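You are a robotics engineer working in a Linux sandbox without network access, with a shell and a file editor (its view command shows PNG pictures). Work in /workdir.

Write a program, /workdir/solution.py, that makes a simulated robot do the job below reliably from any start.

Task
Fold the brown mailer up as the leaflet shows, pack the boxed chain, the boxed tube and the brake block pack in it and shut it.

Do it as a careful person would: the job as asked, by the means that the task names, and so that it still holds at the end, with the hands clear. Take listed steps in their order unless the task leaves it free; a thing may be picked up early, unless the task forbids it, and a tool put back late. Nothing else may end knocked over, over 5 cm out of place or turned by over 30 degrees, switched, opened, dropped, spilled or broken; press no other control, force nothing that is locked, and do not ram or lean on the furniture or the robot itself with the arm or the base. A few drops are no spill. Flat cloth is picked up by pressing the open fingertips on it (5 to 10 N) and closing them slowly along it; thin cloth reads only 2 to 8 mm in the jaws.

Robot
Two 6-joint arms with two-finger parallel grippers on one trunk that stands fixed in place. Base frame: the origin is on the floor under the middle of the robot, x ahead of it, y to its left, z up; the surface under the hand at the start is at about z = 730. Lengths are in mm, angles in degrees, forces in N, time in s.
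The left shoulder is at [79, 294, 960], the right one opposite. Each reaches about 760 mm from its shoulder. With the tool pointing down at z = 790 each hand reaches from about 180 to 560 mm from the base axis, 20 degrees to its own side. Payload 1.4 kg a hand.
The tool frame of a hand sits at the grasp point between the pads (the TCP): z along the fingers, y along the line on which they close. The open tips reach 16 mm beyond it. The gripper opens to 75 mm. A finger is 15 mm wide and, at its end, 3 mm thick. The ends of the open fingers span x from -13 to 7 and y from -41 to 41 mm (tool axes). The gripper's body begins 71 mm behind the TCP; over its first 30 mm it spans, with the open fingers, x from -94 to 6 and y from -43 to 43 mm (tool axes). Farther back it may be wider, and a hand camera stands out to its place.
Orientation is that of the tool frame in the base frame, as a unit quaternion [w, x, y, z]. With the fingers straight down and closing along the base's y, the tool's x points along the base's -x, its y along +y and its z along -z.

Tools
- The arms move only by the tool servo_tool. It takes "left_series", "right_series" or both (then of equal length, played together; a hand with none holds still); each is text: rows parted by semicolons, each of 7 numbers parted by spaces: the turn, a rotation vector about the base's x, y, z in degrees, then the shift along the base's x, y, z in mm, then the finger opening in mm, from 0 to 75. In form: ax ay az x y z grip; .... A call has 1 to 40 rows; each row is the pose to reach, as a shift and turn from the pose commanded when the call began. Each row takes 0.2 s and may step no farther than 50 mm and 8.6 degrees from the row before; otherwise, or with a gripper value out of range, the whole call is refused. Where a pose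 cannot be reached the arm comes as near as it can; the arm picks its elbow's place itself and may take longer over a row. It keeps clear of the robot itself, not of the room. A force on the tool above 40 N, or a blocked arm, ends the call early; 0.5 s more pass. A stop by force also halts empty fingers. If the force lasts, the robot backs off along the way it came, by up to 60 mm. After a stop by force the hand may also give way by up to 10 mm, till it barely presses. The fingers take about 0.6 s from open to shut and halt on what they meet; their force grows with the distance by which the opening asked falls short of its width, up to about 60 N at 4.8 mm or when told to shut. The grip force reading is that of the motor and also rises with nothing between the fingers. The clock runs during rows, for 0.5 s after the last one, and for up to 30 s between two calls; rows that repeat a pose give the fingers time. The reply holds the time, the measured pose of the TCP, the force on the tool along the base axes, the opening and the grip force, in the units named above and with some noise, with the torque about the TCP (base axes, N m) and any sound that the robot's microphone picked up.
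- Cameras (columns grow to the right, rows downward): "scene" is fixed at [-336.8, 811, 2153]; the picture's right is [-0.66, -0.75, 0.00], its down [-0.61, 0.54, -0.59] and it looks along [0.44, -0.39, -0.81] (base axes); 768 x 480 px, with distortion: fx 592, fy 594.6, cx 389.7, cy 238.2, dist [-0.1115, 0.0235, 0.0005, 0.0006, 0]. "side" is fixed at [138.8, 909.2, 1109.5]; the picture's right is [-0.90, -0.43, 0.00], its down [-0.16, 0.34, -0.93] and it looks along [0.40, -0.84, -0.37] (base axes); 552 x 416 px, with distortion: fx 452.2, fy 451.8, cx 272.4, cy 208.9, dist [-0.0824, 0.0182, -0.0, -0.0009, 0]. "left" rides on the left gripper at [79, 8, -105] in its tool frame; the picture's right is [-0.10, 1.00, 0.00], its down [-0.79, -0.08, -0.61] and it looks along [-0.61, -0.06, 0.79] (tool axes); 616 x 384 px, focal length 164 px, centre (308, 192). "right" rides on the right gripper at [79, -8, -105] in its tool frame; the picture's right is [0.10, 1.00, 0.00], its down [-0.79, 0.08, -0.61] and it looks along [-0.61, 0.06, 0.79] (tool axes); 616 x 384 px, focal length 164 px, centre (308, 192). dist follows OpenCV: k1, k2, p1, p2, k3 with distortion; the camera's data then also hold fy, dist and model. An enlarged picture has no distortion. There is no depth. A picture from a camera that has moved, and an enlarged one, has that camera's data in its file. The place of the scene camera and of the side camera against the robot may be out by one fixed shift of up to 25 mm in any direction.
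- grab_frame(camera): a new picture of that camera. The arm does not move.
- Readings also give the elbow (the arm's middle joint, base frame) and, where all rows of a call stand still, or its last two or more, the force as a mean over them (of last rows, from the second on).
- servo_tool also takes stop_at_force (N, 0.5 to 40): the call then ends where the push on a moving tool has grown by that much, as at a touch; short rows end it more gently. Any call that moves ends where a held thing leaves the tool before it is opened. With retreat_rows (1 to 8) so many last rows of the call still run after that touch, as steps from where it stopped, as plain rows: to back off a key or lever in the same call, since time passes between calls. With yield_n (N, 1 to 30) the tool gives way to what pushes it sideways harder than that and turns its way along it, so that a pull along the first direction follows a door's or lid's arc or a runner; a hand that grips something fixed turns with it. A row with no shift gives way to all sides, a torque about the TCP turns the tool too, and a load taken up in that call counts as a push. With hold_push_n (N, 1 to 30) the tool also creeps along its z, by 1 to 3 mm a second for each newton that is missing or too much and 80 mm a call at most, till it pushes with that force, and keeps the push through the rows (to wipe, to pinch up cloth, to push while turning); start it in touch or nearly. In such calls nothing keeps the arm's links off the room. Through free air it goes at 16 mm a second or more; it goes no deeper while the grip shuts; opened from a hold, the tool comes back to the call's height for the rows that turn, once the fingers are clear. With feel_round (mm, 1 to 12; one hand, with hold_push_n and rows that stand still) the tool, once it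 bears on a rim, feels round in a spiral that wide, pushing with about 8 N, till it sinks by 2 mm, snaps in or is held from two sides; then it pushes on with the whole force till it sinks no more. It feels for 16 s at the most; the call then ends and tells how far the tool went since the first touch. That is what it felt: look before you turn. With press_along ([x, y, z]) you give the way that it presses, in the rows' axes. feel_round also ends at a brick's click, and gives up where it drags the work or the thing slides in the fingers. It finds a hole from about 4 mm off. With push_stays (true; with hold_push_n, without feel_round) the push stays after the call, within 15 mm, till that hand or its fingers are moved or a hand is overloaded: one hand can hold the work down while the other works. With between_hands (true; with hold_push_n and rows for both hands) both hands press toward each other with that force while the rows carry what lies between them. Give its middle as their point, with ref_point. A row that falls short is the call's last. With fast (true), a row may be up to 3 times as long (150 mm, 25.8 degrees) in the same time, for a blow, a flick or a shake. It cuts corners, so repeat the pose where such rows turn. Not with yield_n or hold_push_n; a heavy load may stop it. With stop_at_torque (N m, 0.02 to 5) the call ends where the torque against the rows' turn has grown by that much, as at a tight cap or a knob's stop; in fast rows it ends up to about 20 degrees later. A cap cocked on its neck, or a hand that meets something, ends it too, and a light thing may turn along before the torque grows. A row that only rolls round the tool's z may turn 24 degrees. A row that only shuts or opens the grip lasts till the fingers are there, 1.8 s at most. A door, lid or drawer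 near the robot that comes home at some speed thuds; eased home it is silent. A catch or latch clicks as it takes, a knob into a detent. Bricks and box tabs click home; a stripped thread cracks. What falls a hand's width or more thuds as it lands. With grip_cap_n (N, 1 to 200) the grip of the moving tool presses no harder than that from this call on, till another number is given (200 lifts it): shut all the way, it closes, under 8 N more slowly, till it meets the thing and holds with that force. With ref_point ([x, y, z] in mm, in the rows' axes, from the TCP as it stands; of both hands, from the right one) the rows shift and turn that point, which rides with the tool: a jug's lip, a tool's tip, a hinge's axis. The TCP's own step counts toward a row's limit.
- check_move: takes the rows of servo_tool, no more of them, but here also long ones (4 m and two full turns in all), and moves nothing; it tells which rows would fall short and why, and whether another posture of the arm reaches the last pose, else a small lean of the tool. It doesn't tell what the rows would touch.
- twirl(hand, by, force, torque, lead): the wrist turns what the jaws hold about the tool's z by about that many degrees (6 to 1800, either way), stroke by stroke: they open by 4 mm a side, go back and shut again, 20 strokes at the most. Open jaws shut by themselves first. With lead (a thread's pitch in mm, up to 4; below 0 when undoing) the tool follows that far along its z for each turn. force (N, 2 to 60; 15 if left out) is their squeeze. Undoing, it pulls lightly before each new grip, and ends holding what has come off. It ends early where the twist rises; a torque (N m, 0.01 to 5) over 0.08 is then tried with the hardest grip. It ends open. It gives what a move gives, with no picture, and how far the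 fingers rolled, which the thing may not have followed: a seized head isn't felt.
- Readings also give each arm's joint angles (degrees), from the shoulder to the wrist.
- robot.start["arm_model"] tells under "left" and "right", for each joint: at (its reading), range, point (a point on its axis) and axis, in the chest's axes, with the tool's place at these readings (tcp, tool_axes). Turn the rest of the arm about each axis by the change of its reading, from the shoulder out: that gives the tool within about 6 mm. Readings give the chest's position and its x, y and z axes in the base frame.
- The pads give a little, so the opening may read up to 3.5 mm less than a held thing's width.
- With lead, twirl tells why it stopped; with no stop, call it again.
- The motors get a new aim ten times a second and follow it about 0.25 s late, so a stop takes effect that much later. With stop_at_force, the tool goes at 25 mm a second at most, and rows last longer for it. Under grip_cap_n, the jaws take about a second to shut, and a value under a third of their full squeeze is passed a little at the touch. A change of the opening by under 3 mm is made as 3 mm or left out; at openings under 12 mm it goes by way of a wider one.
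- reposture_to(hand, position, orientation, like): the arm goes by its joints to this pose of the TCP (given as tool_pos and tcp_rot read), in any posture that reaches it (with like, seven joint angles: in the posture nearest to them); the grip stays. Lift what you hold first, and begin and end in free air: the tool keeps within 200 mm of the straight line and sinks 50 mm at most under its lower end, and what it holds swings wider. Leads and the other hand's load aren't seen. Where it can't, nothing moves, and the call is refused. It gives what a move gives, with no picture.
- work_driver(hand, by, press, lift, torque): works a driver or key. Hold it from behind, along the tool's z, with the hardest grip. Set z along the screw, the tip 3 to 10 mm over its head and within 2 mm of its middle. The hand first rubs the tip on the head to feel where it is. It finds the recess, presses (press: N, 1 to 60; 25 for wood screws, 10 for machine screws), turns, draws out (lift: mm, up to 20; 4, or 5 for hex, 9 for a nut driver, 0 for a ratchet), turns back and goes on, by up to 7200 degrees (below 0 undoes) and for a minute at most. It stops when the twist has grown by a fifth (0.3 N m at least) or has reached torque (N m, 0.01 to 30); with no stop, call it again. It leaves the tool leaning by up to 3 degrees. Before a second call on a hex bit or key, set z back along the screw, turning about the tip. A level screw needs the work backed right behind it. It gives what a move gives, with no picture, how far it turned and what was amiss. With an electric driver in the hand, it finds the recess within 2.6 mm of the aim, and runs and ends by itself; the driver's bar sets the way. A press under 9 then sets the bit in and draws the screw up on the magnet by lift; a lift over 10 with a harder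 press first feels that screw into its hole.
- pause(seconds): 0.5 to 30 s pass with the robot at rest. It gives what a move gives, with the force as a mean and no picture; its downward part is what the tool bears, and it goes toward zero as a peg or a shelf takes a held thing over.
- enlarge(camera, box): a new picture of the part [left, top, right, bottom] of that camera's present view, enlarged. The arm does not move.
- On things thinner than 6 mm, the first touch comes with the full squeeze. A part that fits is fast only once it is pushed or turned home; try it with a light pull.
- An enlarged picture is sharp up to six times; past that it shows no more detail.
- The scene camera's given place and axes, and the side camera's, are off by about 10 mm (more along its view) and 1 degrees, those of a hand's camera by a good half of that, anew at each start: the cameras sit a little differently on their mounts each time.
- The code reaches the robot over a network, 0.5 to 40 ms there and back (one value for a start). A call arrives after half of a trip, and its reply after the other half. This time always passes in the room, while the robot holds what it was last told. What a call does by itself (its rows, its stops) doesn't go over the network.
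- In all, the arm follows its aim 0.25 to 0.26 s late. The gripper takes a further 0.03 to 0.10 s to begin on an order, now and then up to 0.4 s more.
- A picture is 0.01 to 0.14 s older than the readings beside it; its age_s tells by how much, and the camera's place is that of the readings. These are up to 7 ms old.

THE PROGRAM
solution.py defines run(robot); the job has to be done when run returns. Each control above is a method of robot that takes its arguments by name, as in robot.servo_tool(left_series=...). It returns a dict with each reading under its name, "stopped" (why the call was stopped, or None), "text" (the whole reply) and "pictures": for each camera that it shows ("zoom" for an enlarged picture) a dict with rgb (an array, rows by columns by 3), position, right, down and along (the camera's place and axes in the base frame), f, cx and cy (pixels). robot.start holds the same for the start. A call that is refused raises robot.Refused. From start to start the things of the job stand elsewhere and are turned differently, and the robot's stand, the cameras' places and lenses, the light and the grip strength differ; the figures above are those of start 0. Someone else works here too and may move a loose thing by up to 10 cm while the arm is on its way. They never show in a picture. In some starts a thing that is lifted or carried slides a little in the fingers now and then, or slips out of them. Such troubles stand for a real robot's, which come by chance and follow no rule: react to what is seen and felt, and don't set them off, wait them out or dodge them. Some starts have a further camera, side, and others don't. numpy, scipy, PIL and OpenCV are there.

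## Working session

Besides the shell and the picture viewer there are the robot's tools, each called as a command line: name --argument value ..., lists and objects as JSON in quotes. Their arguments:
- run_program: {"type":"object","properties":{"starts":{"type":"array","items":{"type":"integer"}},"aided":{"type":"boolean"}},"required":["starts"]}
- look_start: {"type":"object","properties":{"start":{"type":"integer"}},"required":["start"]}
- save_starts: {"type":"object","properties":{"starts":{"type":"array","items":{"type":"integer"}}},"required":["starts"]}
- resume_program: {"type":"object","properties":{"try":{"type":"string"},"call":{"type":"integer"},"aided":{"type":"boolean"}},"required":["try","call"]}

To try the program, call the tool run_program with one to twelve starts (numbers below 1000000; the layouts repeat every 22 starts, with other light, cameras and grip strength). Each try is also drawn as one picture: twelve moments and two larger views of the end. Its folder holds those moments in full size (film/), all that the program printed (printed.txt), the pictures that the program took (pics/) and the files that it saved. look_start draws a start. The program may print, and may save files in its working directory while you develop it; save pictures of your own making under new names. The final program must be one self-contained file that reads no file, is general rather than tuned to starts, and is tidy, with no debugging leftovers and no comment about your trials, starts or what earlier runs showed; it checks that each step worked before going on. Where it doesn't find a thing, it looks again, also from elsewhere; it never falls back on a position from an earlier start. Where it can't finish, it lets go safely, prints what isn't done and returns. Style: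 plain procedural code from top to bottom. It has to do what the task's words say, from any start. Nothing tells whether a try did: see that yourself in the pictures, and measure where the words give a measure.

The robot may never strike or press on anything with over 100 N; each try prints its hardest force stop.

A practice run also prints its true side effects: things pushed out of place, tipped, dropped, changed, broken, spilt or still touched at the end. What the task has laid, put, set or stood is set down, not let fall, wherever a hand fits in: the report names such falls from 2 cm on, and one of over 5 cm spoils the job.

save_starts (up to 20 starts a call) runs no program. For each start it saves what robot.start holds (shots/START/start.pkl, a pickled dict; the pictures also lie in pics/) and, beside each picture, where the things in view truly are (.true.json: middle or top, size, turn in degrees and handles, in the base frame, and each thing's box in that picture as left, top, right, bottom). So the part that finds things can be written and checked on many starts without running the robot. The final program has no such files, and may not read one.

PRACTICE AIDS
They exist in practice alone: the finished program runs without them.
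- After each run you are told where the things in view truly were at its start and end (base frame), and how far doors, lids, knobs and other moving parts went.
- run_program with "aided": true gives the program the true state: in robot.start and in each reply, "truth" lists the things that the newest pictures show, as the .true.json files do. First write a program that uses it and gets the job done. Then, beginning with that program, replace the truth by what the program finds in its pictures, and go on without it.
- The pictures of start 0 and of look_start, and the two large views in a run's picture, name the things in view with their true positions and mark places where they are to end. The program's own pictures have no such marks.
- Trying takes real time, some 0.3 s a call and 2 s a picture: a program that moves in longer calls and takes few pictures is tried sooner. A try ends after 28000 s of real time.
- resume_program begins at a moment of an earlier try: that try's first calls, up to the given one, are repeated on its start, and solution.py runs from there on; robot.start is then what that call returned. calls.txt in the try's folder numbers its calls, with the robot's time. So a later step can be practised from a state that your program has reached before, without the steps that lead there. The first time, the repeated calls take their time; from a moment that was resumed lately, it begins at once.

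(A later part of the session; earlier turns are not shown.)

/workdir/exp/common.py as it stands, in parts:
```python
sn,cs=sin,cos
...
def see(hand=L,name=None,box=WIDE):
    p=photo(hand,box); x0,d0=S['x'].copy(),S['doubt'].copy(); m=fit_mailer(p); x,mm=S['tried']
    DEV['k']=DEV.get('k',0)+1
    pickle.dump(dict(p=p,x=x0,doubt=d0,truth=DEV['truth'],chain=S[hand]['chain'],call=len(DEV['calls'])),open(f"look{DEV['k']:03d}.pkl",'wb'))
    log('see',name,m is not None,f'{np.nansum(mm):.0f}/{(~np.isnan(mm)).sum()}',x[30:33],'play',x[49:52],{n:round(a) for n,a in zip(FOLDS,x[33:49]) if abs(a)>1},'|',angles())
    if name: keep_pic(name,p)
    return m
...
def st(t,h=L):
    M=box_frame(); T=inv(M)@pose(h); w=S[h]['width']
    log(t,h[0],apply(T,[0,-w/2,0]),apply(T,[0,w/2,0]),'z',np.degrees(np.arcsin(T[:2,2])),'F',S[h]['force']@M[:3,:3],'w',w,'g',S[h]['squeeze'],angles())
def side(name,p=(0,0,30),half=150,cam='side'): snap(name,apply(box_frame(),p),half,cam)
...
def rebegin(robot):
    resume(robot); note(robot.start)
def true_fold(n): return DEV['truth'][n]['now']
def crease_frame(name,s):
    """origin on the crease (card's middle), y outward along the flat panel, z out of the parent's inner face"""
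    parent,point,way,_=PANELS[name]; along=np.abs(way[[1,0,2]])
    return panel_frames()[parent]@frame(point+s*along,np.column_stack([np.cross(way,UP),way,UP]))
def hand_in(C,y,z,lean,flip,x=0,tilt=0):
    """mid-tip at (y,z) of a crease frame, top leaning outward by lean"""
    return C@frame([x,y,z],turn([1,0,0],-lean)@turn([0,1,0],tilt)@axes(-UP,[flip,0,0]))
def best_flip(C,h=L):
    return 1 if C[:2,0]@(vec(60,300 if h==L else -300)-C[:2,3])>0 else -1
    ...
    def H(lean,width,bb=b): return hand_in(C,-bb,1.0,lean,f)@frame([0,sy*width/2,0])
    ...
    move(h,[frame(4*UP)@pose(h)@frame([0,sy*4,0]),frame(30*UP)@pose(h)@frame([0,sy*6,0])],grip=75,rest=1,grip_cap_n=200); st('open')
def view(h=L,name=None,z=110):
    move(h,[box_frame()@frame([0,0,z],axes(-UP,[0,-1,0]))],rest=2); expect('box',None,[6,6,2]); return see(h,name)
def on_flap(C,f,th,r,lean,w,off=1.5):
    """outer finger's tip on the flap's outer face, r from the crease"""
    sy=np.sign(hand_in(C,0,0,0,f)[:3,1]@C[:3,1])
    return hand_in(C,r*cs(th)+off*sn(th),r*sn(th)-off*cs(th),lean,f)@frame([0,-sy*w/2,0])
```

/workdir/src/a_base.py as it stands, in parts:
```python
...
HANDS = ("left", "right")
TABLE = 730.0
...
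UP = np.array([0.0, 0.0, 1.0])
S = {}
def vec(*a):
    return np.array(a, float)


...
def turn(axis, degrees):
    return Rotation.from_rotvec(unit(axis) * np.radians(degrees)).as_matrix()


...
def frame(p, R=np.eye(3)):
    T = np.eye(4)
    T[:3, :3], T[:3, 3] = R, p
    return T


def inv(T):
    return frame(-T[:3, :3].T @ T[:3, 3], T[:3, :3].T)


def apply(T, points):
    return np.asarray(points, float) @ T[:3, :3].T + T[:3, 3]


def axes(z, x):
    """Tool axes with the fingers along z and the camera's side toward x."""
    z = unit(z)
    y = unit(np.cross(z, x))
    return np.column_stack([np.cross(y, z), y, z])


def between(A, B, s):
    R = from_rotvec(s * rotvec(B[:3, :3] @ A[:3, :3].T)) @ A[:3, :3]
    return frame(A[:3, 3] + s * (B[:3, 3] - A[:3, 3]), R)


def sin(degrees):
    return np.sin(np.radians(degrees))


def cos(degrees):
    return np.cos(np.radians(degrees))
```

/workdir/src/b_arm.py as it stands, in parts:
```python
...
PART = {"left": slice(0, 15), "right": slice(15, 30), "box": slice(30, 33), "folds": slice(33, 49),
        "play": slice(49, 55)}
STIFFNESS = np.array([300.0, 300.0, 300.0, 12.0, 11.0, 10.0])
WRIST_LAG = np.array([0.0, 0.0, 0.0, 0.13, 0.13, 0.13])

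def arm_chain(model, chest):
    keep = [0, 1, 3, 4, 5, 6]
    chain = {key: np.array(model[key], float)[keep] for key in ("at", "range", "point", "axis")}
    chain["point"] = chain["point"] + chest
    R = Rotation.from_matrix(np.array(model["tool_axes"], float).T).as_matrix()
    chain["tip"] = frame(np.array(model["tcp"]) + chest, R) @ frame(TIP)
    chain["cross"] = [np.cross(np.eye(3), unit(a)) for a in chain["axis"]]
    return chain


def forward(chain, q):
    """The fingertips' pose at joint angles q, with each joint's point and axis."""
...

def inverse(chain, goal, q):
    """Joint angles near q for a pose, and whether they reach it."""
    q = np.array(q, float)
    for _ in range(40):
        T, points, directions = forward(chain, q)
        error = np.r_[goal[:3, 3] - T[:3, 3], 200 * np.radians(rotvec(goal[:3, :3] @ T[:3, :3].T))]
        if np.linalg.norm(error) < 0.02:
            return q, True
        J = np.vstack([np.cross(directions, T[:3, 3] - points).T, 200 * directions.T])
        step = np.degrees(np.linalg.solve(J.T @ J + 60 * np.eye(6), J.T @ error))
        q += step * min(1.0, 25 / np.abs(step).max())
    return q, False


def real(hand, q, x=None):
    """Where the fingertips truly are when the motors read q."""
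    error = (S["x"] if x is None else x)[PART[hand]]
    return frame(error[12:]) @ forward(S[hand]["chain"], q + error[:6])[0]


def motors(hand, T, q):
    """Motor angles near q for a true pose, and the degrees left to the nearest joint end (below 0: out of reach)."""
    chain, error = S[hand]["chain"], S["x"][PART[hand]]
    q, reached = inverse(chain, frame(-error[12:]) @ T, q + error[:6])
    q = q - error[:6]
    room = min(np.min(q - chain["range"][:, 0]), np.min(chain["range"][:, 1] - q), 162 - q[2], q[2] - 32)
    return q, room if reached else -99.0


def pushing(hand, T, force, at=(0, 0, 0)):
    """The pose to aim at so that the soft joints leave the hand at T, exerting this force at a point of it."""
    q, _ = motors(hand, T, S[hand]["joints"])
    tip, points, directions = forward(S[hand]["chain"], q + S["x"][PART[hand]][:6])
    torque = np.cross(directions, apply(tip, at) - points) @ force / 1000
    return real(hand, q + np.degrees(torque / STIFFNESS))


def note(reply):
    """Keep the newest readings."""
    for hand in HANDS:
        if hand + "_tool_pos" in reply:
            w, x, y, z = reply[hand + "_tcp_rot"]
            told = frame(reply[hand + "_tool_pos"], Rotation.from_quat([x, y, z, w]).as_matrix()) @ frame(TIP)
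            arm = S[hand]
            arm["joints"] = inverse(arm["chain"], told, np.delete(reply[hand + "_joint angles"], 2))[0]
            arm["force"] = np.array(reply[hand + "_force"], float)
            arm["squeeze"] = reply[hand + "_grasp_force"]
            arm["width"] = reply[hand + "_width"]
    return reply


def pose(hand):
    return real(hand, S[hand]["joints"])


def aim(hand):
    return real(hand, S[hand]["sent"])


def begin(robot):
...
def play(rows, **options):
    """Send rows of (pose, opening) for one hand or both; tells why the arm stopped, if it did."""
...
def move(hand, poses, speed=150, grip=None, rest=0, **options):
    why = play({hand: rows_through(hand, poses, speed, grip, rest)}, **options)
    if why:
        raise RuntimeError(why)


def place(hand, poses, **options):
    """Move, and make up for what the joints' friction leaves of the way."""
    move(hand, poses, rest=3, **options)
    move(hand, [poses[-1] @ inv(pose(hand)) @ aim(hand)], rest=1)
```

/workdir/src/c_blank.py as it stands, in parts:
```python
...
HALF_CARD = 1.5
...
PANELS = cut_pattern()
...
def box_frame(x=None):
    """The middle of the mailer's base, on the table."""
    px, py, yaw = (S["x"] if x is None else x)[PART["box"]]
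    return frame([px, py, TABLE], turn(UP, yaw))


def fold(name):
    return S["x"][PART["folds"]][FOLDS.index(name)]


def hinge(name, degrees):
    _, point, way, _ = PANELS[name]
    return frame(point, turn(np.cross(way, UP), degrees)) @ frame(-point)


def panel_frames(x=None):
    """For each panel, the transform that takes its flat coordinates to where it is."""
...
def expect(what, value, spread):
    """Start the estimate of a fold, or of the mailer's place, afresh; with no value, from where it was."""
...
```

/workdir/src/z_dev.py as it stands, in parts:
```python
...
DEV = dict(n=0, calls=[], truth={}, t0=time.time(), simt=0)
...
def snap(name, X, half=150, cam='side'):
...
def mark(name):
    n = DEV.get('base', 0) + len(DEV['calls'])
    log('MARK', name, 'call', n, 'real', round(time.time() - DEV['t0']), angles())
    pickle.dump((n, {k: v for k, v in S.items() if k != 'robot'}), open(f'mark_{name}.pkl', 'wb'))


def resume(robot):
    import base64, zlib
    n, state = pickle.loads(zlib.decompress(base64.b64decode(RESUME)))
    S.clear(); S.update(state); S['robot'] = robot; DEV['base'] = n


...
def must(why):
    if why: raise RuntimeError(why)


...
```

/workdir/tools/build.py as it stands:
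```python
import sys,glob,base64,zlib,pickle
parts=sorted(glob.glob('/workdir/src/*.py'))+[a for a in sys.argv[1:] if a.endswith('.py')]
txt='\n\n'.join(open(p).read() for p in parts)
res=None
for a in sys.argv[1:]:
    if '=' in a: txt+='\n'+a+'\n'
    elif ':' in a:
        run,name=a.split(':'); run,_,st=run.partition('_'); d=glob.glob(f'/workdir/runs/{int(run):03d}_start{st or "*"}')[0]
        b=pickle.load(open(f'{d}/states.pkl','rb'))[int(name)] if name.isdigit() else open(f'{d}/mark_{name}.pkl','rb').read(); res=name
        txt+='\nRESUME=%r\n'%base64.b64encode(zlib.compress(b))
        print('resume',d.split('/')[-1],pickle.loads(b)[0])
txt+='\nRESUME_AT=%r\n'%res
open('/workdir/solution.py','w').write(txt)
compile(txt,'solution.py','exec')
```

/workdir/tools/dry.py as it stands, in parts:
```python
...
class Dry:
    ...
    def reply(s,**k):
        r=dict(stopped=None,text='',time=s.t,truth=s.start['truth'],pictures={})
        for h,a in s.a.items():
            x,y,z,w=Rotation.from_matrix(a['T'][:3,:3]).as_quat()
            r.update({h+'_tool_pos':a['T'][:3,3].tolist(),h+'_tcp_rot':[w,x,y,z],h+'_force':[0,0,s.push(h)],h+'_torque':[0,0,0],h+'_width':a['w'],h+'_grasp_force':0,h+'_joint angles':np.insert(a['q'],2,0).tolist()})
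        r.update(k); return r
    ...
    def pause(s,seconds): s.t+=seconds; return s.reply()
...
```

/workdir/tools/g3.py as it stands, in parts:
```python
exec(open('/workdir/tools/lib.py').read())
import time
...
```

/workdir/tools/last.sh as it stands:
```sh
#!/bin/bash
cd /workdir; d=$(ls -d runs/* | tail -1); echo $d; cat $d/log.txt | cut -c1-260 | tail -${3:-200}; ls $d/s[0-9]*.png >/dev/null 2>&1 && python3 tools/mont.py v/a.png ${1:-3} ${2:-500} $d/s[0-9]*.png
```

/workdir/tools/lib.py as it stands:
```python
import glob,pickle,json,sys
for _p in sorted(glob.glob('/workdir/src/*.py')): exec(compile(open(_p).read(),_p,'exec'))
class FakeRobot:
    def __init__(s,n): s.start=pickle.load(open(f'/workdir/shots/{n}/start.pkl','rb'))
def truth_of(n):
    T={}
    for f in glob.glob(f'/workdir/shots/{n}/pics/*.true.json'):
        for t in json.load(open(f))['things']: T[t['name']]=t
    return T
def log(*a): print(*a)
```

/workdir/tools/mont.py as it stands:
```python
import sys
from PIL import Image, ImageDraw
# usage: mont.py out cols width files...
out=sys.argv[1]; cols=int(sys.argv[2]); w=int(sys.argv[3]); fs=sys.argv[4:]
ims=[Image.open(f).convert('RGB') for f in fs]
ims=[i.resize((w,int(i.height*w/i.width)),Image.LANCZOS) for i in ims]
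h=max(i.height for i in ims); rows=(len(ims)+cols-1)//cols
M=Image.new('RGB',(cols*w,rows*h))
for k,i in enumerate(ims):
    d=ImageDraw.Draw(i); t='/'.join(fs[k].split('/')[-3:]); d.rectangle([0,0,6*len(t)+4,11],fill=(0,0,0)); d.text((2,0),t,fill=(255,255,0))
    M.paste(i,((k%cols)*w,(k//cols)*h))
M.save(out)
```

```bash
cd /workdir && cp -r src old/src3 && python3 - <<'E'
import re
p='src/b_arm.py'; t=open(p).read()
a=t.index('def inverse('); b=t.index('def real(')
t=t[:a]+'''def inverse(chain, T):
    """Joint angles for a pose, or an array of poses, and how far each lies out of the arm's stretch (mm)."""
    foot, shoulder, elbow, knuckle, wrist = chain["knots"]
    upper, lower = np.linalg.norm(elbow - shoulder), np.linalg.norm(knuckle - elbow)
    x, z = T[..., :3, 0], T[..., :3, 2]
    centre = T[..., :3, 3] + T[..., :3, :3] @ chain["wrist"] - foot
    swing = np.arctan2(centre[..., 1], centre[..., 0])

    def split(v):
        """A vector's part in the arm's plane, as a complex number, and its part across."""
        flat = (v[..., 0] + 1j * v[..., 1]) * np.exp(-1j * swing)
        return flat.real + 1j * v[..., 2], flat.imag

    (z_in, z_across), (x_in, x_across) = split(z), split(x)
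    way = np.exp(1j * np.angle(z_in))
    span = split(centre)[0] - complex(*(shoulder - foot)[::2]) - (knuckle - wrist)[2] * way
    length = np.clip(np.abs(span), 30, upper + lower - 0.01)
    first = np.angle(span) + np.arccos((upper ** 2 + length ** 2 - lower ** 2) / (2 * upper * length))
    second = np.angle((span - upper * np.exp(1j * first)) / complex(*(knuckle - elbow)[::2]))
    x_in = x_in / way
    roll = np.arctan2(x_in.real * z_across - x_across * np.abs(z_in), -x_in.imag)
    turns = [swing, np.pi / 2 - first, first - second, second - np.angle(1j * way), np.arcsin(z_across.clip(-1, 1)), roll]
    return SQUARE + chain["sense"] * np.degrees(np.stack(turns, -1)), np.abs(np.abs(span) - length)


'''+t[b:]
t=t.replace('''    return chain


def forward''','''    tip, points, directions = forward(chain, SQUARE)
    chain["knots"] = [*points[:4], vec(*points[5, :2], points[4, 2])]
    chain["wrist"] = apply(inv(tip), chain["knots"][4])
    chain["sense"] = np.sign(directions.sum(1))
    return chain


def forward''')
t=t.replace('WRIST_LAG =','SQUARE = np.array([0.0, 0.0, 90.0, 90.0, 90.0, 0.0])\nWRIST_LAG =',1)
a=t.index('def motors('); b=t.index('def pushing(')
t=t[:a]+'''def motors(hand, T):
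    """Motor angles for true poses, and the degrees left to the nearest joint end (below 0: out of reach)."""
    chain, error = S[hand]["chain"], S["x"][PART[hand]]
    q, short = inverse(chain, frame(-error[12:]) @ np.asarray(T))
    q = q - error[:6]
    low, high = chain["range"].T.copy()
    low[2], high[2] = 32, 162
    return q, np.minimum(q - low, high - q).min(-1) - short


'''+t[b:]
t=t.replace('motors(hand, T, S[hand]["joints"])','motors(hand, T)').replace('motors(hand, T, q)','motors(hand, T)')
t=t.replace('inverse(arm["chain"], told, np.delete(reply[hand + "_joint angles"], 2))[0]','inverse(arm["chain"], told)[0]')
open(p,'w').write(t)
exec(open('/workdir/tools/lib.py').read())
np.set_printoptions(precision=2)
r=FakeRobot(0); begin(r)
rng=np.random.default_rng(0)
for h in HANDS:
    c=S[h]['chain']; print(S[h]['joints'],r.start[h+'_joint angles'])
    Q=rng.uniform([-80,0,35,-40,25,-115],[80,80,150,88,155,115],(300,6))
    T=np.array([forward(c,q)[0] for q in Q]); q,s=inverse(c,T)
    e=np.abs(q-Q).max(1); print(np.percentile(e,[50,90,99]), np.percentile([np.linalg.norm(forward(c,a)[0][:3,3]-b[:3,3]) for a,b in zip(q,T)],[50,90,100]))
E
```

```text
[ 17.9   16.24 184.18  69.18  90.61  17.44] [17.9, 16.1, 0.0, 94.3, 69.1, 90.6, 17.4]
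[89.99 90.01 90.04] [600.59 708.21 726.48]
[ 23.48  24.35 172.93  72.28  89.56  22.91] [23.4, 24.4, 0.0, 83.0, 72.2, 89.5, 22.9]
[90.01 90.03 90.05] [598.01 706.5  725.85]
```

```bash
cd /workdir && python3 - <<'E'
p='src/b_arm.py'; t=open(p).read()
t=t.replace("    turns = [swing, np.pi / 2 - first, first - second, second - np.angle(1j * way), np.arcsin(z_across.clip(-1, 1)), roll]","    turns = [swing, np.pi / 2 - first, first - np.pi / 2 - second, second - np.angle(1j * way),\n             np.arcsin(z_across.clip(-1, 1)), roll]")
t+='''

def travel(hand, T, height=170, grip=None):
    """Go to a pose by the joints, passing at this height above the table."""
    def above(A):
        q = motors(hand, A)[0]
        while real(hand, q)[2, 3] < TABLE + height:
            q = q - [0, 1, 0, 0, 0, 0]
        return q
    ends = []
    for A in (aim(hand), T):
        lifts = [frame(z * UP) @ A for z in np.linspace(0, max(TABLE + height - A[2, 3], 0), 8)]
        q, room = motors(hand, lifts)
        keep = max(1, np.argmin(np.r_[room > 1, False]))
        ends.append([*q[:keep], above(lifts[keep - 1])])
    knots = np.array(ends[0] + ends[1][::-1])
    way = np.r_[0, np.cumsum(np.abs(np.diff(knots, axis=0) / [5, 5, 7, 9, 10, 14]).max(1))]
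    steps = np.linspace(0, way[-1], int(way[-1]) + 3)[1:]
    path = np.column_stack([np.interp(steps, way, column) for column in knots.T])
    why = play({hand: [(real(hand, q), S[hand]["grip"] if grip is None else grip) for q in path]})
    if why:
        raise RuntimeError(why)
'''
open(p,'w').write(t)
exec(open('/workdir/tools/lib.py').read())
np.set_printoptions(precision=2)
r=FakeRobot(0); begin(r)
rng=np.random.default_rng(0)
for h in HANDS:
    c=S[h]['chain']; print(S[h]['joints'],r.start[h+'_joint angles'])
    Q=rng.uniform([-80,0,35,-40,25,-115],[80,80,150,88,155,115],(300,6))
    T=np.array([forward(c,q)[0] for q in Q]); q,s=inverse(c,T)
    e=np.abs(q-Q).max(1); print(np.percentile(e,[50,90,99]), np.percentile([np.linalg.norm(forward(c,a)[0][:3,3]-b[:3,3]) for a,b in zip(q,T)],[50,90,100]))
E
cat > exp/e15.py <<'E'
def rechain(robot):
    for h in HANDS:
        chain=S[h]['chain']; tip, points, directions = forward(chain, SQUARE)
        chain["knots"] = [*points[:4], vec(*points[5, :2], points[4, 2])]
        chain["wrist"] = apply(inv(tip), chain["knots"][4]); chain["sense"] = np.sign(directions.sum(1))
def main(robot):
    resume(robot); rechain(robot); note(robot.start); S[L]['sent']=S[L]['joints']; S[L]['grip']=30; DEV['base']=85
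    name='front wall'; expect('box',[411.3,268.9,-61.7],1); expect(name,50,1)
    C=crease_frame(name,45); f=best_flip(C); r=38
    G=lambda t:hand_in(C,r*cs(t),r*sn(t),90-t,f); th=fold(name)
    tq=lambda:log(DEV['last']['left_torque']@C[:3,:3]*1000)
    place(L,[G(th+3)@frame([0,0,-50]),G(th+3)],grip=36,speed=100); move(L,[],grip=0,rest=1); st('grab')
    for z in (30,60):
        move(L,[frame(z*UP)@G(60)],rest=2); st('lifted'); side('lifted',(0,70,40),170)
    move(L,[frame(60*UP)@G(95)],rest=2); st('lifted'); side('lifted',(0,70,40),170)
    move(L,[G(95),G(105),G(120)],rest=1); st('folded')
    note(robot.pause(seconds=30)); st('waited')
    move(L,[G(105),G(90)]); move(L,[],grip=75,rest=1); move(L,[aim(L)@frame([0,0,-40])],speed=30); st('free')
    expect(name,true_fold(name),6); view(name='v')
    name='left back ear'; C=crease_frame(name,84); f=best_flip(C); th=fold(name); lean=38
    E=55*vec(cs(th),sn(th))+2.5*vec(sn(th),-cs(th)); d=22; A=E-d*vec(sn(lean),cs(lean))
    sy=np.sign(hand_in(C,0,0,0,f)[:3,1]@C[:3,1]); H=lambda p,w:hand_in(C,*p,lean,f)@frame([0,-sy*w/2,0])
    r=55-d; G=lambda t,w=3:on_flap(C,f,t,r,90-t,w)
    travel(L,H(A+[8,0]+45*vec(sn(lean),cs(lean)),36),100,36); place(L,[H(A+[8,0],36),H(A,36)],speed=100); st('under')
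    must(play({L:[(between(H(A,w),G(90-lean,w),k),w) for w,k in ((28,0),(20,0),(14,.2),(9,.6))]+[(G(90-lean),0)]*3})); st('grab')
    move(L,[G(t) for t in np.linspace(52,90,6)],speed=100,rest=1); st('folded'); side('ear',(0,70,40),170)
    B=panel_frames()['base']; K=lambda a:B@hinge('back wall',a)@inv(B)@G(90)
    log([round(motors(L,K(a))[1]) for a in range(0,91,10)])
    for a in (15,30,45,60):
        if motors(L,K(a))[1]<1: break
        move(L,[K(a-10),K(a-5),K(a)],speed=80,rest=1); st(f'bw{a}'); top=a
    side('bw',(0,70,40),170); note(robot.pause(seconds=10))
    move(L,[],grip=75,rest=1); move(L,[aim(L)@frame([0,0,-50])],speed=60); st('free'); side('bw',(0,70,40),170)
E
python3 tools/build.py exp/common.py exp/e15.py 39:up
```

```text
[17.9  16.24 94.18 69.18 90.61 17.44] [17.9, 16.1, 0.0, 94.3, 69.1, 90.6, 17.4]
[0.01 0.02 0.06] [0.07 0.1  0.11]
[23.48 24.35 82.93 72.28 89.56 22.91] [23.4, 24.4, 0.0, 83.0, 72.2, 89.5, 22.9]
[0.02 0.03 0.05] [0.08 0.09 0.1 ]
resume 039_start0 63
```

resume_program --try "040_start0" --call 85 --aided true

```text
start 0: the program ran to its end; ended at 278 s after 31 calls; force stops 0; side effects: none; picture: runs/042_start0/film.png
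truly, at the start (base frame, mm): brown mailer middle [407.0, 270.0, 731.0], turned -61.0 degrees; boxed chain middle [454.0, -181.0, 749.0], turned -156.0 degrees; brown mailer inside top [410.0, 272.0, 733.0], turned -61.0 degrees; boxed tube middle [486.0, -257.0, 755.0], turned -159.0 degrees; brake block pack middle [424.0, -111.0, 748.0], turned -157.0 degrees; brown mailer front wall middle [329.0, 226.0, 731.0], turned to 0.0 degrees (shut 90.0, open 0.0); brown mailer right front ear middle [389.0, 121.0, 731.0], turned to -0.0 degrees (shut 90.0, open 0.0); bicycle spares board middle [455.0, -183.0, 734.0], turned -157.0 degrees; brown mailer right outer wall middle [470.0, 157.0, 731.0], turned to -0.0 degrees (shut 90.0, open 0.0); brown mailer left front ear middle [271.0, 333.0, 731.0], turned to -0.0 degrees (shut 90.0, open 0.0); brown mailer right wall top middle [486.0, 127.0, 731.0], turned to 0.0 degrees (shut 90.0, open 0.0); brown mailer back wall middle [485.0, 313.0, 731.0], turned to -0.0 degrees (shut 90.0, open 0.0); brown mailer right inner wall middle [502.0, 98.0, 731.0], turned to 0.0 degrees (shut 90.0, open 0.0); brown mailer left outer wall middle [344.0, 382.0, 731.0], turned to -0.0 degrees (shut 90.0, open 0.0); brown mailer right back ear middle [543.0, 207.0, 731.0], turned to 0.0 degrees (shut 90.0, open 0.0); brown mailer left wall top middle [328.0, 412.0, 731.0], turned to 0.0 degrees (shut 90.0, open 0.0)
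truly, at the end (base frame, mm): brown mailer middle [412.0, 254.0, 750.0], turned -58.0 degrees; boxed chain middle [454.0, -181.0, 749.0], turned -156.0 degrees; brown mailer inside top [415.0, 256.0, 750.0], turned -58.0 degrees; boxed tube middle [486.0, -257.0, 755.0], turned -159.0 degrees; brake block pack middle [424.0, -111.0, 748.0], turned -157.0 degrees; brown mailer left outer wall middle [344.0, 364.0, 750.0], turned to 0.3 degrees (shut 90.0, open 0.0); brown mailer left front ear middle [299.0, 327.0, 798.0], turned to -0.0 degrees (shut 90.0, open 0.0); brown mailer left back ear middle [425.0, 394.0, 752.0], turned to 51.1 degrees (shut 90.0, open 0.0); brown mailer left wall top middle [326.0, 393.0, 751.0], turned to -0.1 degrees (shut 90.0, open 0.0); brown mailer left inner wall middle [308.0, 421.0, 751.0], turned to -0.1 degrees (shut 90.0, open 0.0); brown mailer front wall middle [363.0, 224.0, 799.0], turned to 69.8 degrees (shut 90.0, open 0.0); brown mailer back wall middle [485.0, 300.0, 732.0], turned to 18.1 degrees (shut 90.0, open 0.0); brown mailer left lid wing middle [503.0, 440.0, 732.0], turned to 0.2 degrees (shut 90.0, open 0.0); brown mailer lid middle [560.0, 346.0, 732.0], turned to -0.1 degrees (shut 90.0, open 0.0); bicycle spares board middle [455.0, -183.0, 734.0], turned -157.0 degrees; brown mailer right front ear middle [427.0, 121.0, 798.0], turned to -0.0 degrees (shut 90.0, open 0.0)
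truly, parts that move: brown mailer front wall turns from 90 (shut) to 0 (open) degrees: 0 at the start, 0 to 119.3 on the way, 69.8 at the end; brown mailer right front ear turns from 90 (shut) to 0 (open) degrees: -0 at the start, -0 to -0 on the way, -0 at the end; brown mailer right outer wall turns from 90 (shut) to 0 (open) degrees: -0 at the start, -0 to 0.7 on the way, 0.5 at the end; brown mailer left front ear turns from 90 (shut) to 0 (open) degrees: -0 at the start, -0 to -0 on the way, -0 at the end; brown mailer right wall top turns from 90 (shut) to 0 (open) degrees: 0 at the start, 0 to 0 on the way, 0 at the end; brown mailer back wall turns from 90 (shut) to 0 (open) degrees: -0 at the start, -0 to 43.2 on the way, 18.1 at the end; brown mailer right inner wall turns from 90 (shut) to 0 (open) degrees: 0 at the start, 0 to 0 on the way, 0 at the end; brown mailer left outer wall turns from 90 (shut) to 0 (open) degrees: -0 at the start, -0 to 0.3 on the way, 0.3 at the end
```

```bash
cd /workdir && tools/last.sh 4 460 | sed -E 's/ l \[.*\] F/ F/'
```

```text
runs/042_start0
[88 203s] grab F [ 0.9 -1.3  3.2] w 2.5 g 60.3 M418,272,732,-62,t0 FW=51
[89 204s] lifted F [-1.  -0.6 -2.8] w 2.5 g 60.2 M416,270,753,-62,t6 BW=2 FW=53
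[92 206s] lifted F [-2.  -1.1 -2.4] w 2.5 g 59.5 M414,270,777,-62,t11 BW=2 FW=48
[94 208s] lifted F [-1.5 -2.3  1.6] w 2.5 g 60.3 M416,270,775,-61,t16 BW=5 FW=78 LBE=30
[96 210s] folded F [-2.2 -0.7  4.6] w 2.5 g 59.7 M416,271,732,-62,t0 FW=119 LBE=30 RBE=1 ROW=1
[97 241s] waited F [-1.7 -1.6  5. ] w 2.5 g 59.7 M416,271,732,-62,t0 FW=119 LBE=30 RBE=1 ROW=1
[100 246s] free F [ 0.7 -0.  -4.4] w 75.0 g 0.0 M413,271,732,-62,t0 FW=70 LBE=30 RBE=1
[102 250s] see v True 91/114 [408.6 269.9 -61.1] play [-0.  -0.   0.4] {'front wall': 71, 'left back ear': 31} | M413,271,732,-62,t0 FW=70 LBE=30 RBE=1
[105 256s] under F [ 0.6 -2.4  2. ] w 36.0 g 0.0 M413,271,732,-62,t0 FW=70 LBE=30 TF=1
[106 258s] grab F [-0.5  4.9 -3.5] w 2.3 g 31.4 M415,268,732,-61,t0 FW=70 LBE=50 TF=1
[107 261s] folded F [-1.8 -7.9  1.4] w 2.3 g 31.3 M415,270,732,-61,t0 FW=70 LBE=88 RBE=1 TF=1
[108 261s] [42, 57, 45, 31, 19, 8, 0, -14, -45, -66]
[109 262s] bw15 F [-0.1  1.2 -0.8] w 2.3 g 32.0 M412,268,732,-61,t0 BW=14 FW=70 LBE=88 RBE=1 TF=1
[110 264s] bw30 F [1.9 3.8 1.8] w 2.3 g 31.7 M412,268,731,-61,t0 BW=29 FW=70 LBE=89 RBE=1 TF=1
[111 265s] bw45 F [0.8 2.4 1.2] w 2.3 g 32.1 M414,269,732,-61,t0 BW=43 FW=70 LBE=89 RBE=1 TF=1
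[115 278s] free F [ 1.9  4.7 -2.2] w 75.0 g 0.0 M412,254,750,-58,t18 BW=18 FW=70 LBE=51
[116 278s] real time 143.39966106414795
```

View /workdir/v/a.png

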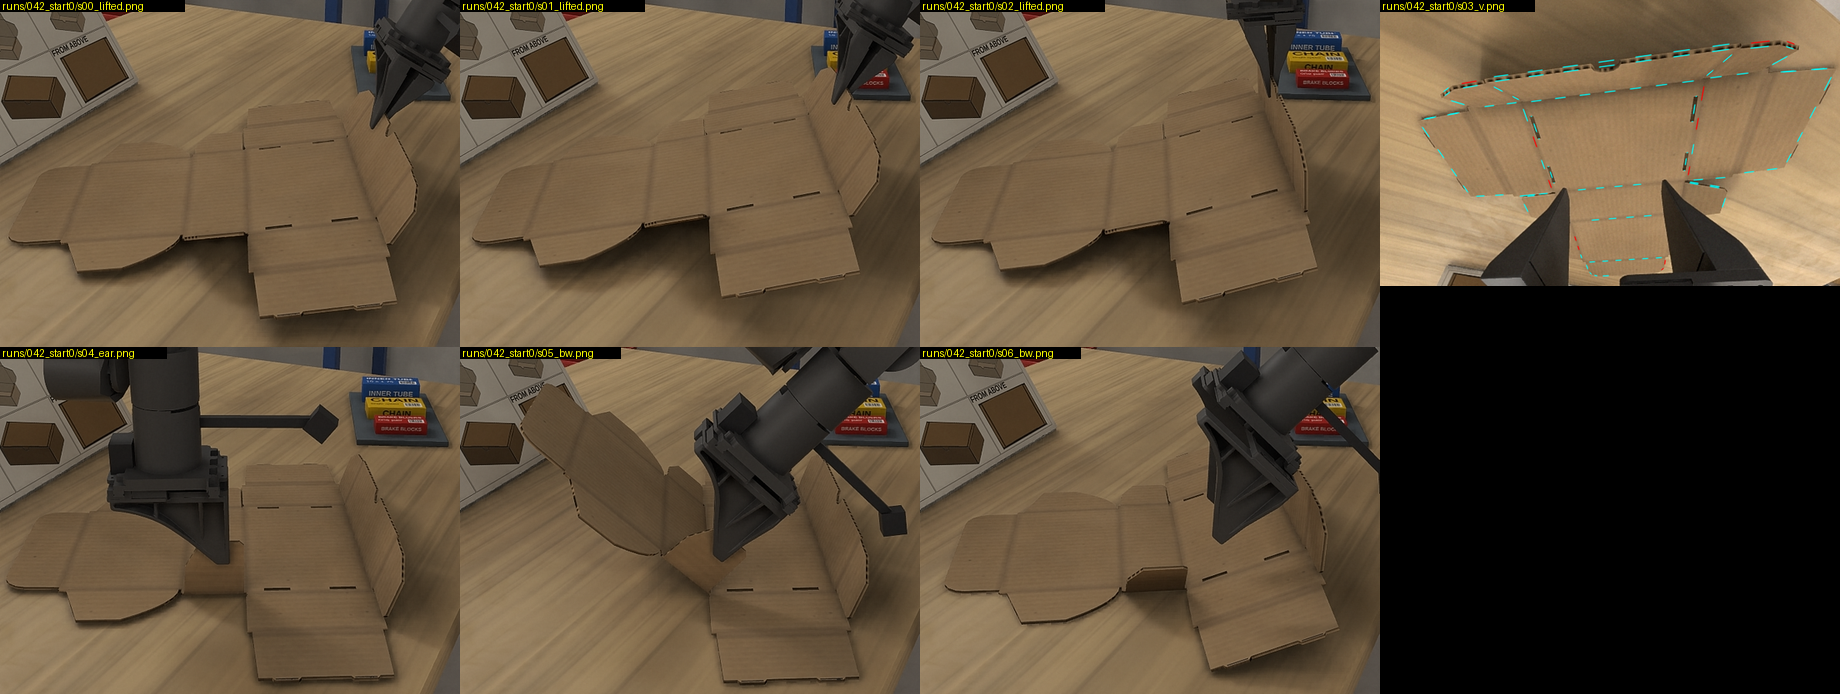

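```bash
cd /workdir
python3 - <<'E'
t=open('/workdir/exp/common.py').read()
t=t[:t.index('def crease_frame')]+'''def view(h=L,name=None,z=110):
    travel(h,box_frame()@frame([0,0,z],axes(-UP,[0,-1,0])),100); move(h,[],rest=1); expect('box',None,[8,8,4]); return see(h,name)
def wait(t): note(S['robot'].pause(seconds=t))
'''
open('/workdir/old/common3.py','w').write(open('/workdir/exp/common.py').read())
open('/workdir/exp/common.py','w').write(t)
E
cat > src/e_crease.py <<'E'
# ---------------------------------------------------------------- creasing flaps with one hand
def crease_frame(name, s):
    """On a crease, s from the blank's middle line: y leads out along the flat flap, z out of its parent."""
    parent, point, way, _ = PANELS[name]
    return panel_frames()[parent] @ frame(point + s * np.abs(way[[1, 0, 2]]), np.column_stack([np.cross(way, UP), way, UP]))


def flap_length(name):
    _, point, way, outline = PANELS[name]
    return ((outline - point[:2]) @ way[:2]).max()


def across(C, flip, y, z, lean, shift=0.0):
    """Jaws across a crease, leaning outward; their middle lies shift outward of the point y, z."""
    return C @ frame([0, y, z], turn([1, 0, 0], -lean)) @ frame([0, shift, 0], axes(-UP, [flip, 0, 0]))


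def press_inner(hand, T, flip, width, force):
    return pushing(hand, T, -force * UP, [0, flip * width / 2, 0])


def pinch(hand, name, s, flip, roll, force, hold):
    C, angle, length = crease_frame(name, s), fold(name), flap_length(name)
    edge = length * cos(angle) + HALF_CARD * sin(angle)
    T = across(C, flip, -min(71.5 - edge, 18), 1.0, 3.5, 37.5)
    travel(hand, frame((25 + length * sin(angle)) * UP) @ T, 100, 75)
    place(hand, [frame(4 * UP) @ T])
    move(hand, [T, frame(-1.5 * UP) @ T] + [press_inner(hand, T, flip, 75, k * force) for k in (0.4, 1)], speed=90, rest=1)
    move(hand, [], rest=1, grip=0, grip_cap_n=10); st('shut',hand)
    width = S[hand]["width"]
    gap = width - edge
    if gap > 2:
        rows = []
        for k in np.linspace(0, 1, int(roll / 6) + 1)[1:]:
            less = max(gap - 3, 0) * k
            T = across(C, flip, -gap + (gap - 4) * k, 1.0, 3.5 - roll * k, (width - less) / 2)
            rows.append((press_inner(hand, T, flip, width - less, force), width - 3.2 - 3.1 * int(less / 3.1 + 0.3)))
        must(play({hand: rows}, grip_cap_n=200)); st('rolled',hand)
        wait(hold); st('held',hand)
    T = pose(hand)
    move(hand, [frame(4 * UP) @ T @ frame([0, -flip * 4, 0]), frame(30 * UP) @ T @ frame([0, -flip * 6, 0])], grip=75,
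         grip_cap_n=200)


def grab(hand, name, s, flip, lean):
    """Get the outer finger under a raised flap and take it by its faces; tells how far from the crease."""
    C, angle, length = crease_frame(name, s), fold(name), flap_length(name)
    edge = length * vec(cos(angle), sin(angle)) + 2.5 * vec(sin(angle), -cos(angle))
    up = vec(sin(lean), cos(lean))
    depth = min(22, (edge[1] - 1.5) / cos(lean))
    under = edge - depth * up
    travel(hand, across(C, flip, *(under + [8, 0] + 45 * up), lean, -18), 100, 36)
    place(hand, [across(C, flip, *(under + [k, 0]), lean, -18) for k in (8, 0)], speed=100)
    held = across(C, flip, *((length - depth) * up), lean)
    rows = [(between(across(C, flip, *under, lean, -w / 2), held, k), w) for w, k in ((28, 0), (20, 0), (14, 0.2), (9, 0.6))]
    must(play({hand: rows + [(held, 9)] * 2})); move(hand, [], grip=0, rest=1); st('grab',hand)
    return length - depth


def overfold(hand, name, s, flip, angle, hold, lean=22):
    C, inside = crease_frame(name, s), flap_length(name) - 9
    def T(k, width):
        return across(C, flip, -inside, 1.0, -lean * k, width / 2)
    out = frame(14 * C[:3, 1])
    travel(hand, frame(70 * UP) @ out @ T(0, 75), 100, 75)
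    place(hand, [frame(8 * UP) @ out @ T(0, 75), frame(5 * UP) @ T(0, 75)], speed=100)
    last = (inside * sin(angle) + HALF_CARD * (1 + cos(angle))) / sin(angle - lean)
    rows = [(T(0, 75), 75), (frame(-1.5 * UP) @ T(0, 75), 75)]
    rows += [(press_inner(hand, T(k, 75), flip, 75, 6), 75) for k in np.linspace(0, 1, 6)]
    rows += [(press_inner(hand, T(1, w), flip, w, 6), w) for w in np.linspace(75, last, 10)]
    must(play({hand: rows + rows[-1:]})); st('over',hand); snap('over',apply(C,[0,-20,25]),70)
    wait(hold); st('held',hand)
    rows = rows[:-11:-1]
    must(play({hand: rows + [(frame(z * UP + y * C[:3, 1]) @ T(k, 75), 75) for y, z, k in ((0, 3, 1), (5, 12, 0.8), (10, 35, 0.6), (10, 70, 0.4))]})); st('free',hand)
E
cat > exp/e16.py <<'E'
def bflip(name,s,h=L):
    C=crease_frame(name,s); return max((1,-1),key=lambda f:min(motors(h,across(C,f,0,10,l))[1] for l in (3,-25)))
def ear_roll(name,top,hold,h=L):
    C=crease_frame(name,-100); sg=np.sign(C[2,0]); th=fold(name)
    def G(t,f): return C@frame(0,turn([1,0,0],t))@frame([0,38,0],axes([-sg,0,0],[0,f,0]))
    ts=np.linspace(th,top,14); rooms={f:motors(h,[G(t,f) for t in ts])[1].min() for f in (1,-1)}; log(rooms); f=max(rooms,key=rooms.get)
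    travel(h,frame(45*UP)@G(th,f),100,30); place(h,[G(th,f)]); move(h,[],grip=0,rest=1); st('grip')
    move(h,[G(t,f) for t in ts],rest=2); st('rolled'); snap('ear',apply(C,[0,0,0]),100)
    wait(hold); st('held'); move(h,[G(t,f) for t in np.linspace(top,95,6)],rest=1); move(h,[],grip=30,rest=1); move(h,[frame(45*UP)@aim(h)]); st('free')
def main(robot):
    rebegin(robot)
    n='front wall'; overfold(L,n,45,bflip(n,45),155,20); expect(n,true_fold(n),6); view(name='fw')
    for n in ('left front ear','right front ear'):
        try: ear_roll(n,150,20)
        except RuntimeError as e: log(e); move(L,[],grip=30,rest=1)
        expect(n,true_fold(n),6); view(name='ear')
    mark('front')
E
python3 tools/build.py exp/common.py exp/e16.py 42:102
```

```text
resume 042_start0 102
```

resume_program --try "042_start0" --call 102 --aided true

```text
start 0: the program ran to its end; ended at 335 s after 29 calls; force stops 0; side effects: none; picture: runs/043_start0/film.png
truly, at the start (base frame, mm): brown mailer middle [407.0, 270.0, 731.0], turned -61.0 degrees; boxed chain middle [454.0, -181.0, 749.0], turned -156.0 degrees; brown mailer inside top [410.0, 272.0, 733.0], turned -61.0 degrees; boxed tube middle [486.0, -257.0, 755.0], turned -159.0 degrees; brake block pack middle [424.0, -111.0, 748.0], turned -157.0 degrees; brown mailer front wall middle [329.0, 226.0, 731.0], turned to 0.0 degrees (shut 90.0, open 0.0); brown mailer right front ear middle [389.0, 121.0, 731.0], turned to -0.0 degrees (shut 90.0, open 0.0); bicycle spares board middle [455.0, -183.0, 734.0], turned -157.0 degrees; brown mailer right outer wall middle [470.0, 157.0, 731.0], turned to -0.0 degrees (shut 90.0, open 0.0); brown mailer left front ear middle [271.0, 333.0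, 731.0], turned to -0.0 degrees (shut 90.0, open 0.0); brown mailer right wall top middle [486.0, 127.0, 731.0], turned to 0.0 degrees (shut 90.0, open 0.0); brown mailer back wall middle [485.0, 313.0, 731.0], turned to -0.0 degrees (shut 90.0, open 0.0); brown mailer right inner wall middle [502.0, 98.0, 731.0], turned to 0.0 degrees (shut 90.0, open 0.0); brown mailer left outer wall middle [344.0, 382.0, 731.0], turned to -0.0 degrees (shut 90.0, open 0.0); brown mailer right back ear middle [543.0, 207.0, 731.0], turned to 0.0 degrees (shut 90.0, open 0.0); brown mailer left wall top middle [328.0, 412.0, 731.0], turned to 0.0 degrees (shut 90.0, open 0.0)
truly, at the end (base frame, mm): brown mailer middle [418.0, 277.0, 732.0], turned -57.0 degrees; boxed chain middle [454.0, -181.0, 749.0], turned -156.0 degrees; brown mailer inside top [421.0, 279.0, 733.0], turned -57.0 degrees; boxed tube middle [486.0, -257.0, 755.0], turned -159.0 degrees; brake block pack middle [424.0, -111.0, 748.0], turned -157.0 degrees; brown mailer front wall middle [359.0, 239.0, 760.0], turned to 70.0 degrees (shut 90.0, open 0.0); brown mailer right front ear middle [432.0, 172.0, 768.0], turned to 88.1 degrees (shut 90.0, open 0.0); brown mailer back wall middle [493.0, 325.0, 732.0], turned to -0.0 degrees (shut 90.0, open 0.0); brown mailer left front ear middle [294.0, 342.0, 759.0], turned to -0.0 degrees (shut 90.0, open 0.0); brown mailer right outer wall middle [487.0, 168.0, 732.0], turned to 0.0 degrees (shut 90.0, open 0.0); brown mailer left outer wall middle [348.0, 385.0, 732.0], turned to 0.6 degrees (shut 90.0, open 0.0); brown mailer left back ear middle [428.0, 423.0, 745.0], turned to 30.3 degrees (shut 90.0, open 0.0); brown mailer right back ear middle [557.0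, 223.0, 732.0], turned to 0.7 degrees (shut 90.0, open 0.0); brown mailer right wall top middle [506.0, 140.0, 732.0], turned to -0.0 degrees (shut 90.0, open 0.0); brown mailer left wall top middle [330.0, 414.0, 732.0], turned to 0.0 degrees (shut 90.0, open 0.0); brown mailer lid middle [567.0, 373.0, 732.0], turned to 0.0 degrees (shut 90.0, open 0.0)
truly, parts that move: brown mailer front wall turns from 90 (shut) to 0 (open) degrees: 0 at the start, 0 to 119.3 on the way, 70 at the end; brown mailer right front ear turns from 90 (shut) to 0 (open) degrees: -0 at the start, -0.6 to 147.2 on the way, 88.1 at the end; brown mailer right outer wall turns from 90 (shut) to 0 (open) degrees: -0 at the start, -0 to 0.7 on the way, 0 at the end; brown mailer left front ear turns from 90 (shut) to 0 (open) degrees: -0 at the start, -0 to -0 on the way, -0 at the end; brown mailer right wall top turns from 90 (shut) to 0 (open) degrees: 0 at the start, 0 to 0 on the way, -0 at the end; brown mailer back wall turns from 90 (shut) to 0 (open) degrees: -0 at the start, -0 to 5.2 on the way, -0 at the end; brown mailer right inner wall turns from 90 (shut) to 0 (open) degrees: 0 at the start, 0 to 0 on the way, 0 at the end; brown mailer left outer wall turns from 90 (shut) to 0 (open) degrees: -0 at the start, -0 to 0.6 on the way, 0.6 at the end
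```

```bash
cd /workdir && tools/last.sh 3 500 | sed -E 's/ l \[.*\] F/ F/'
```

```text
runs/043_start0
[106 259s] over F [ 2.  -1.3  7.7] w 30.2 g 0.1 M426,278,731,-60,t0 FW=106 LBE=30 RBE=1
[109 280s] held F [3.  2.8 7.4] w 30.2 g 0.1 M426,278,731,-60,t0 FW=106 LBE=30 RBE=1
[110 284s] free F [ 4.5  5.6 -1.4] w 74.8 g 0.1 M426,279,732,-60,t0 FW=70 RBE=1
[113 286s] see fw True 80/104 [421.4 276.1 -59.5] play [ 0.2  0.  -0.2] {'front wall': 70, 'left back ear': 31} | M426,279,732,-60,t0 FW=70 LBE=30 RBE=1
[113 286s] {1: np.float64(-56.75356063755305), -1: np.float64(-1.3807658642688523)}
[114 290s] the left hand does not reach [291. 354. 770.] [-20.  -3. 163.  -1.  96.  99.]
[118 294s] see ear True 92/117 [421.1 275.3 -59.6] play [-0.   0.  -0.4] {'front wall': 70, 'left back ear': 31} | M426,279,732,-60,t0 FW=70 LBE=30 RBE=1
[118 294s] {1: np.float64(-57.62526963143256), -1: np.float64(11.462392751605435)}
[122 301s] grip F [-4.7 -2.   0.3] w 2.0 g 60.1 M427,278,732,-60,t0 FW=70 RBE=1 RFE=-1
[123 307s] rolled F [-0.2 -0.2 -0.9] w 2.0 g 59.6 M417,278,732,-57,t0 FW=70 LBE=30 RBE=1 RFE=147
[125 328s] held F [ 0.7  0.4 -0.8] w 2.0 g 59.9 M417,278,732,-57,t0 FW=70 LBE=30 RBE=1 RFE=147
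[128 332s] free F [ 0.7  1.1 -3.1] w 30.0 g 0.1 M418,277,732,-57,t0 FW=70 LOW=1 RBE=1 RFE=88
[131 335s] see ear True 91/115 [412.8 274.3 -57. ] play [-0.1 -0.  -0. ] {'front wall': 70, 'left back ear': 30, 'right front ear': 88} | M418,277,732,-57,t0 FW=70 LBE=30 LOW=1 RBE=1 RFE=88
[131 335s] MARK front call 131 real 215 M418,277,732,-57,t0 FW=70 LBE=30 LOW=1 RBE=1 RFE=88
[131 335s] real time 215.35252165794373
```

View /workdir/v/a.png

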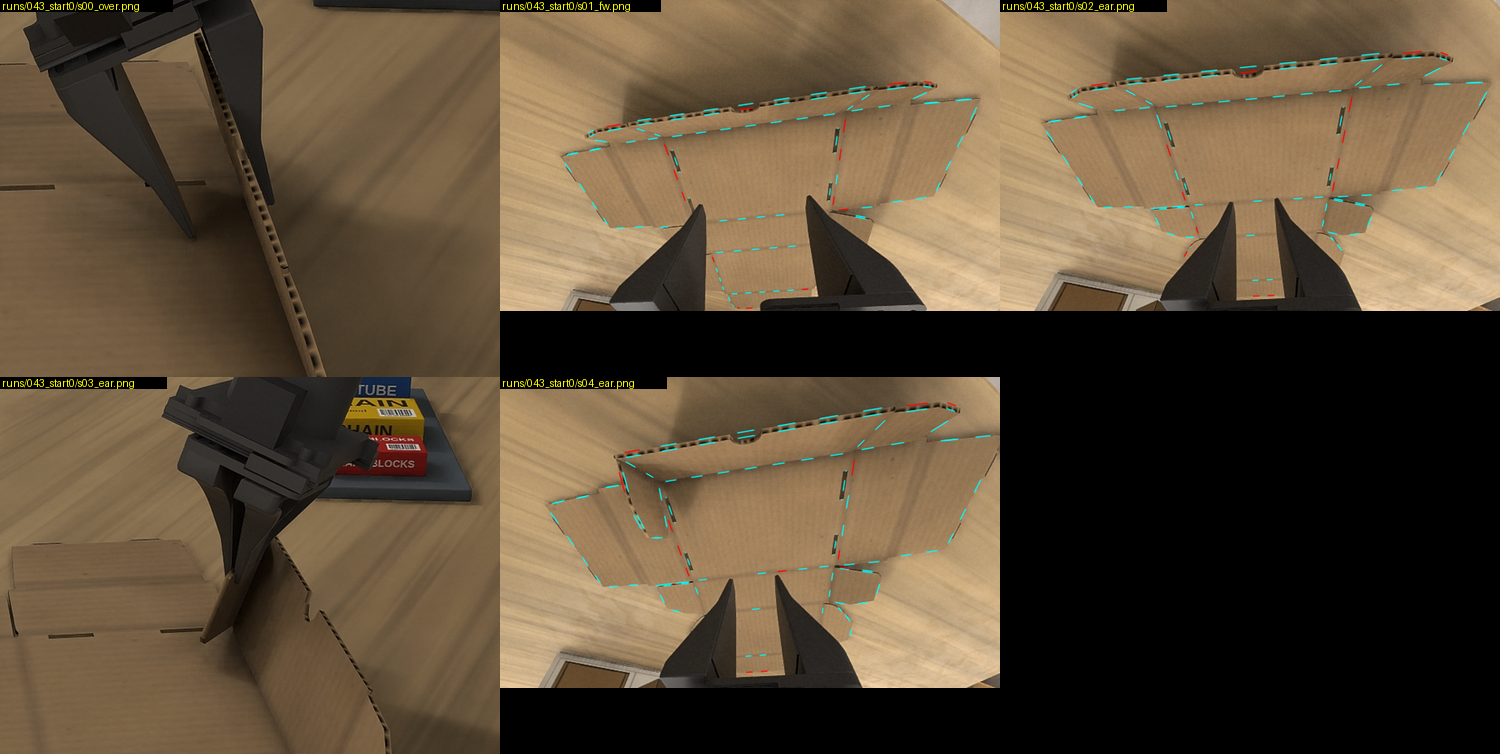

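```bash
cd /workdir && head -3 runs/043_start0/log.txt | cut -c1-150; grep -E "press|shut" runs/039_start0/log.txt | cut -c1-150 | head -4
```

```text
[106 259s] over l [ 47.7 -43.6  16.5] [ 47.1 -16.    4.3] z [ -0.1 -23.8] F [ 2.  -1.3  7.7] w 30.2 g 0.1 M426,278,731,-60,t0 FW=106 LBE=30 RBE=1
[109 280s] held l [ 47.7 -43.6  16.5] [ 47.1 -16.    4.3] z [ -0.1 -23.8] F [3.  2.8 7.4] w 30.2 g 0.1 M426,278,731,-60,t0 FW=106 LBE=30 RBE=1
[110 284s] free l [ 48.5 -93.   81. ] [ 48.7 -19.3  68.5] z [-0.1 -9.6] F [ 4.5  5.6 -1.4] w 74.8 g 0.1 M426,279,732,-60,t0 FW=70 RBE=1
[18 28s] press l [  42.8 -129.4   -1.8] [ 43.6 -55.   -0.2] z [0.4 1.2] F [ 1.3  6.  28.8] w 74.4 g 0.1 M407,270,731,-61,t0 
[19 34s] shut l [  43.1 -127.4   -2. ] [ 44.  -58.8  -0.6] z [0.2 1.2] F [-1.6 -0.  28.4] w 68.6 g 13.2 M405,268,731,-61,t0 
[26 49s] press l [  44.2 -128.2   -1.7] [ 45.2 -54.   -0.3] z [0.8 1. ] F [ 2.1  8.8 28.5] w 74.2 g 0.1 M405,268,732,-61,t0 FW=9
[27 54s] shut l [  44.  -127.4   -2.3] [ 44.9 -57.5  -1. ] z [0.7 1.1] F [ 0.2  2.  29.2] w 69.9 g 6.3 M403,267,731,-61,t0 FW=9
```

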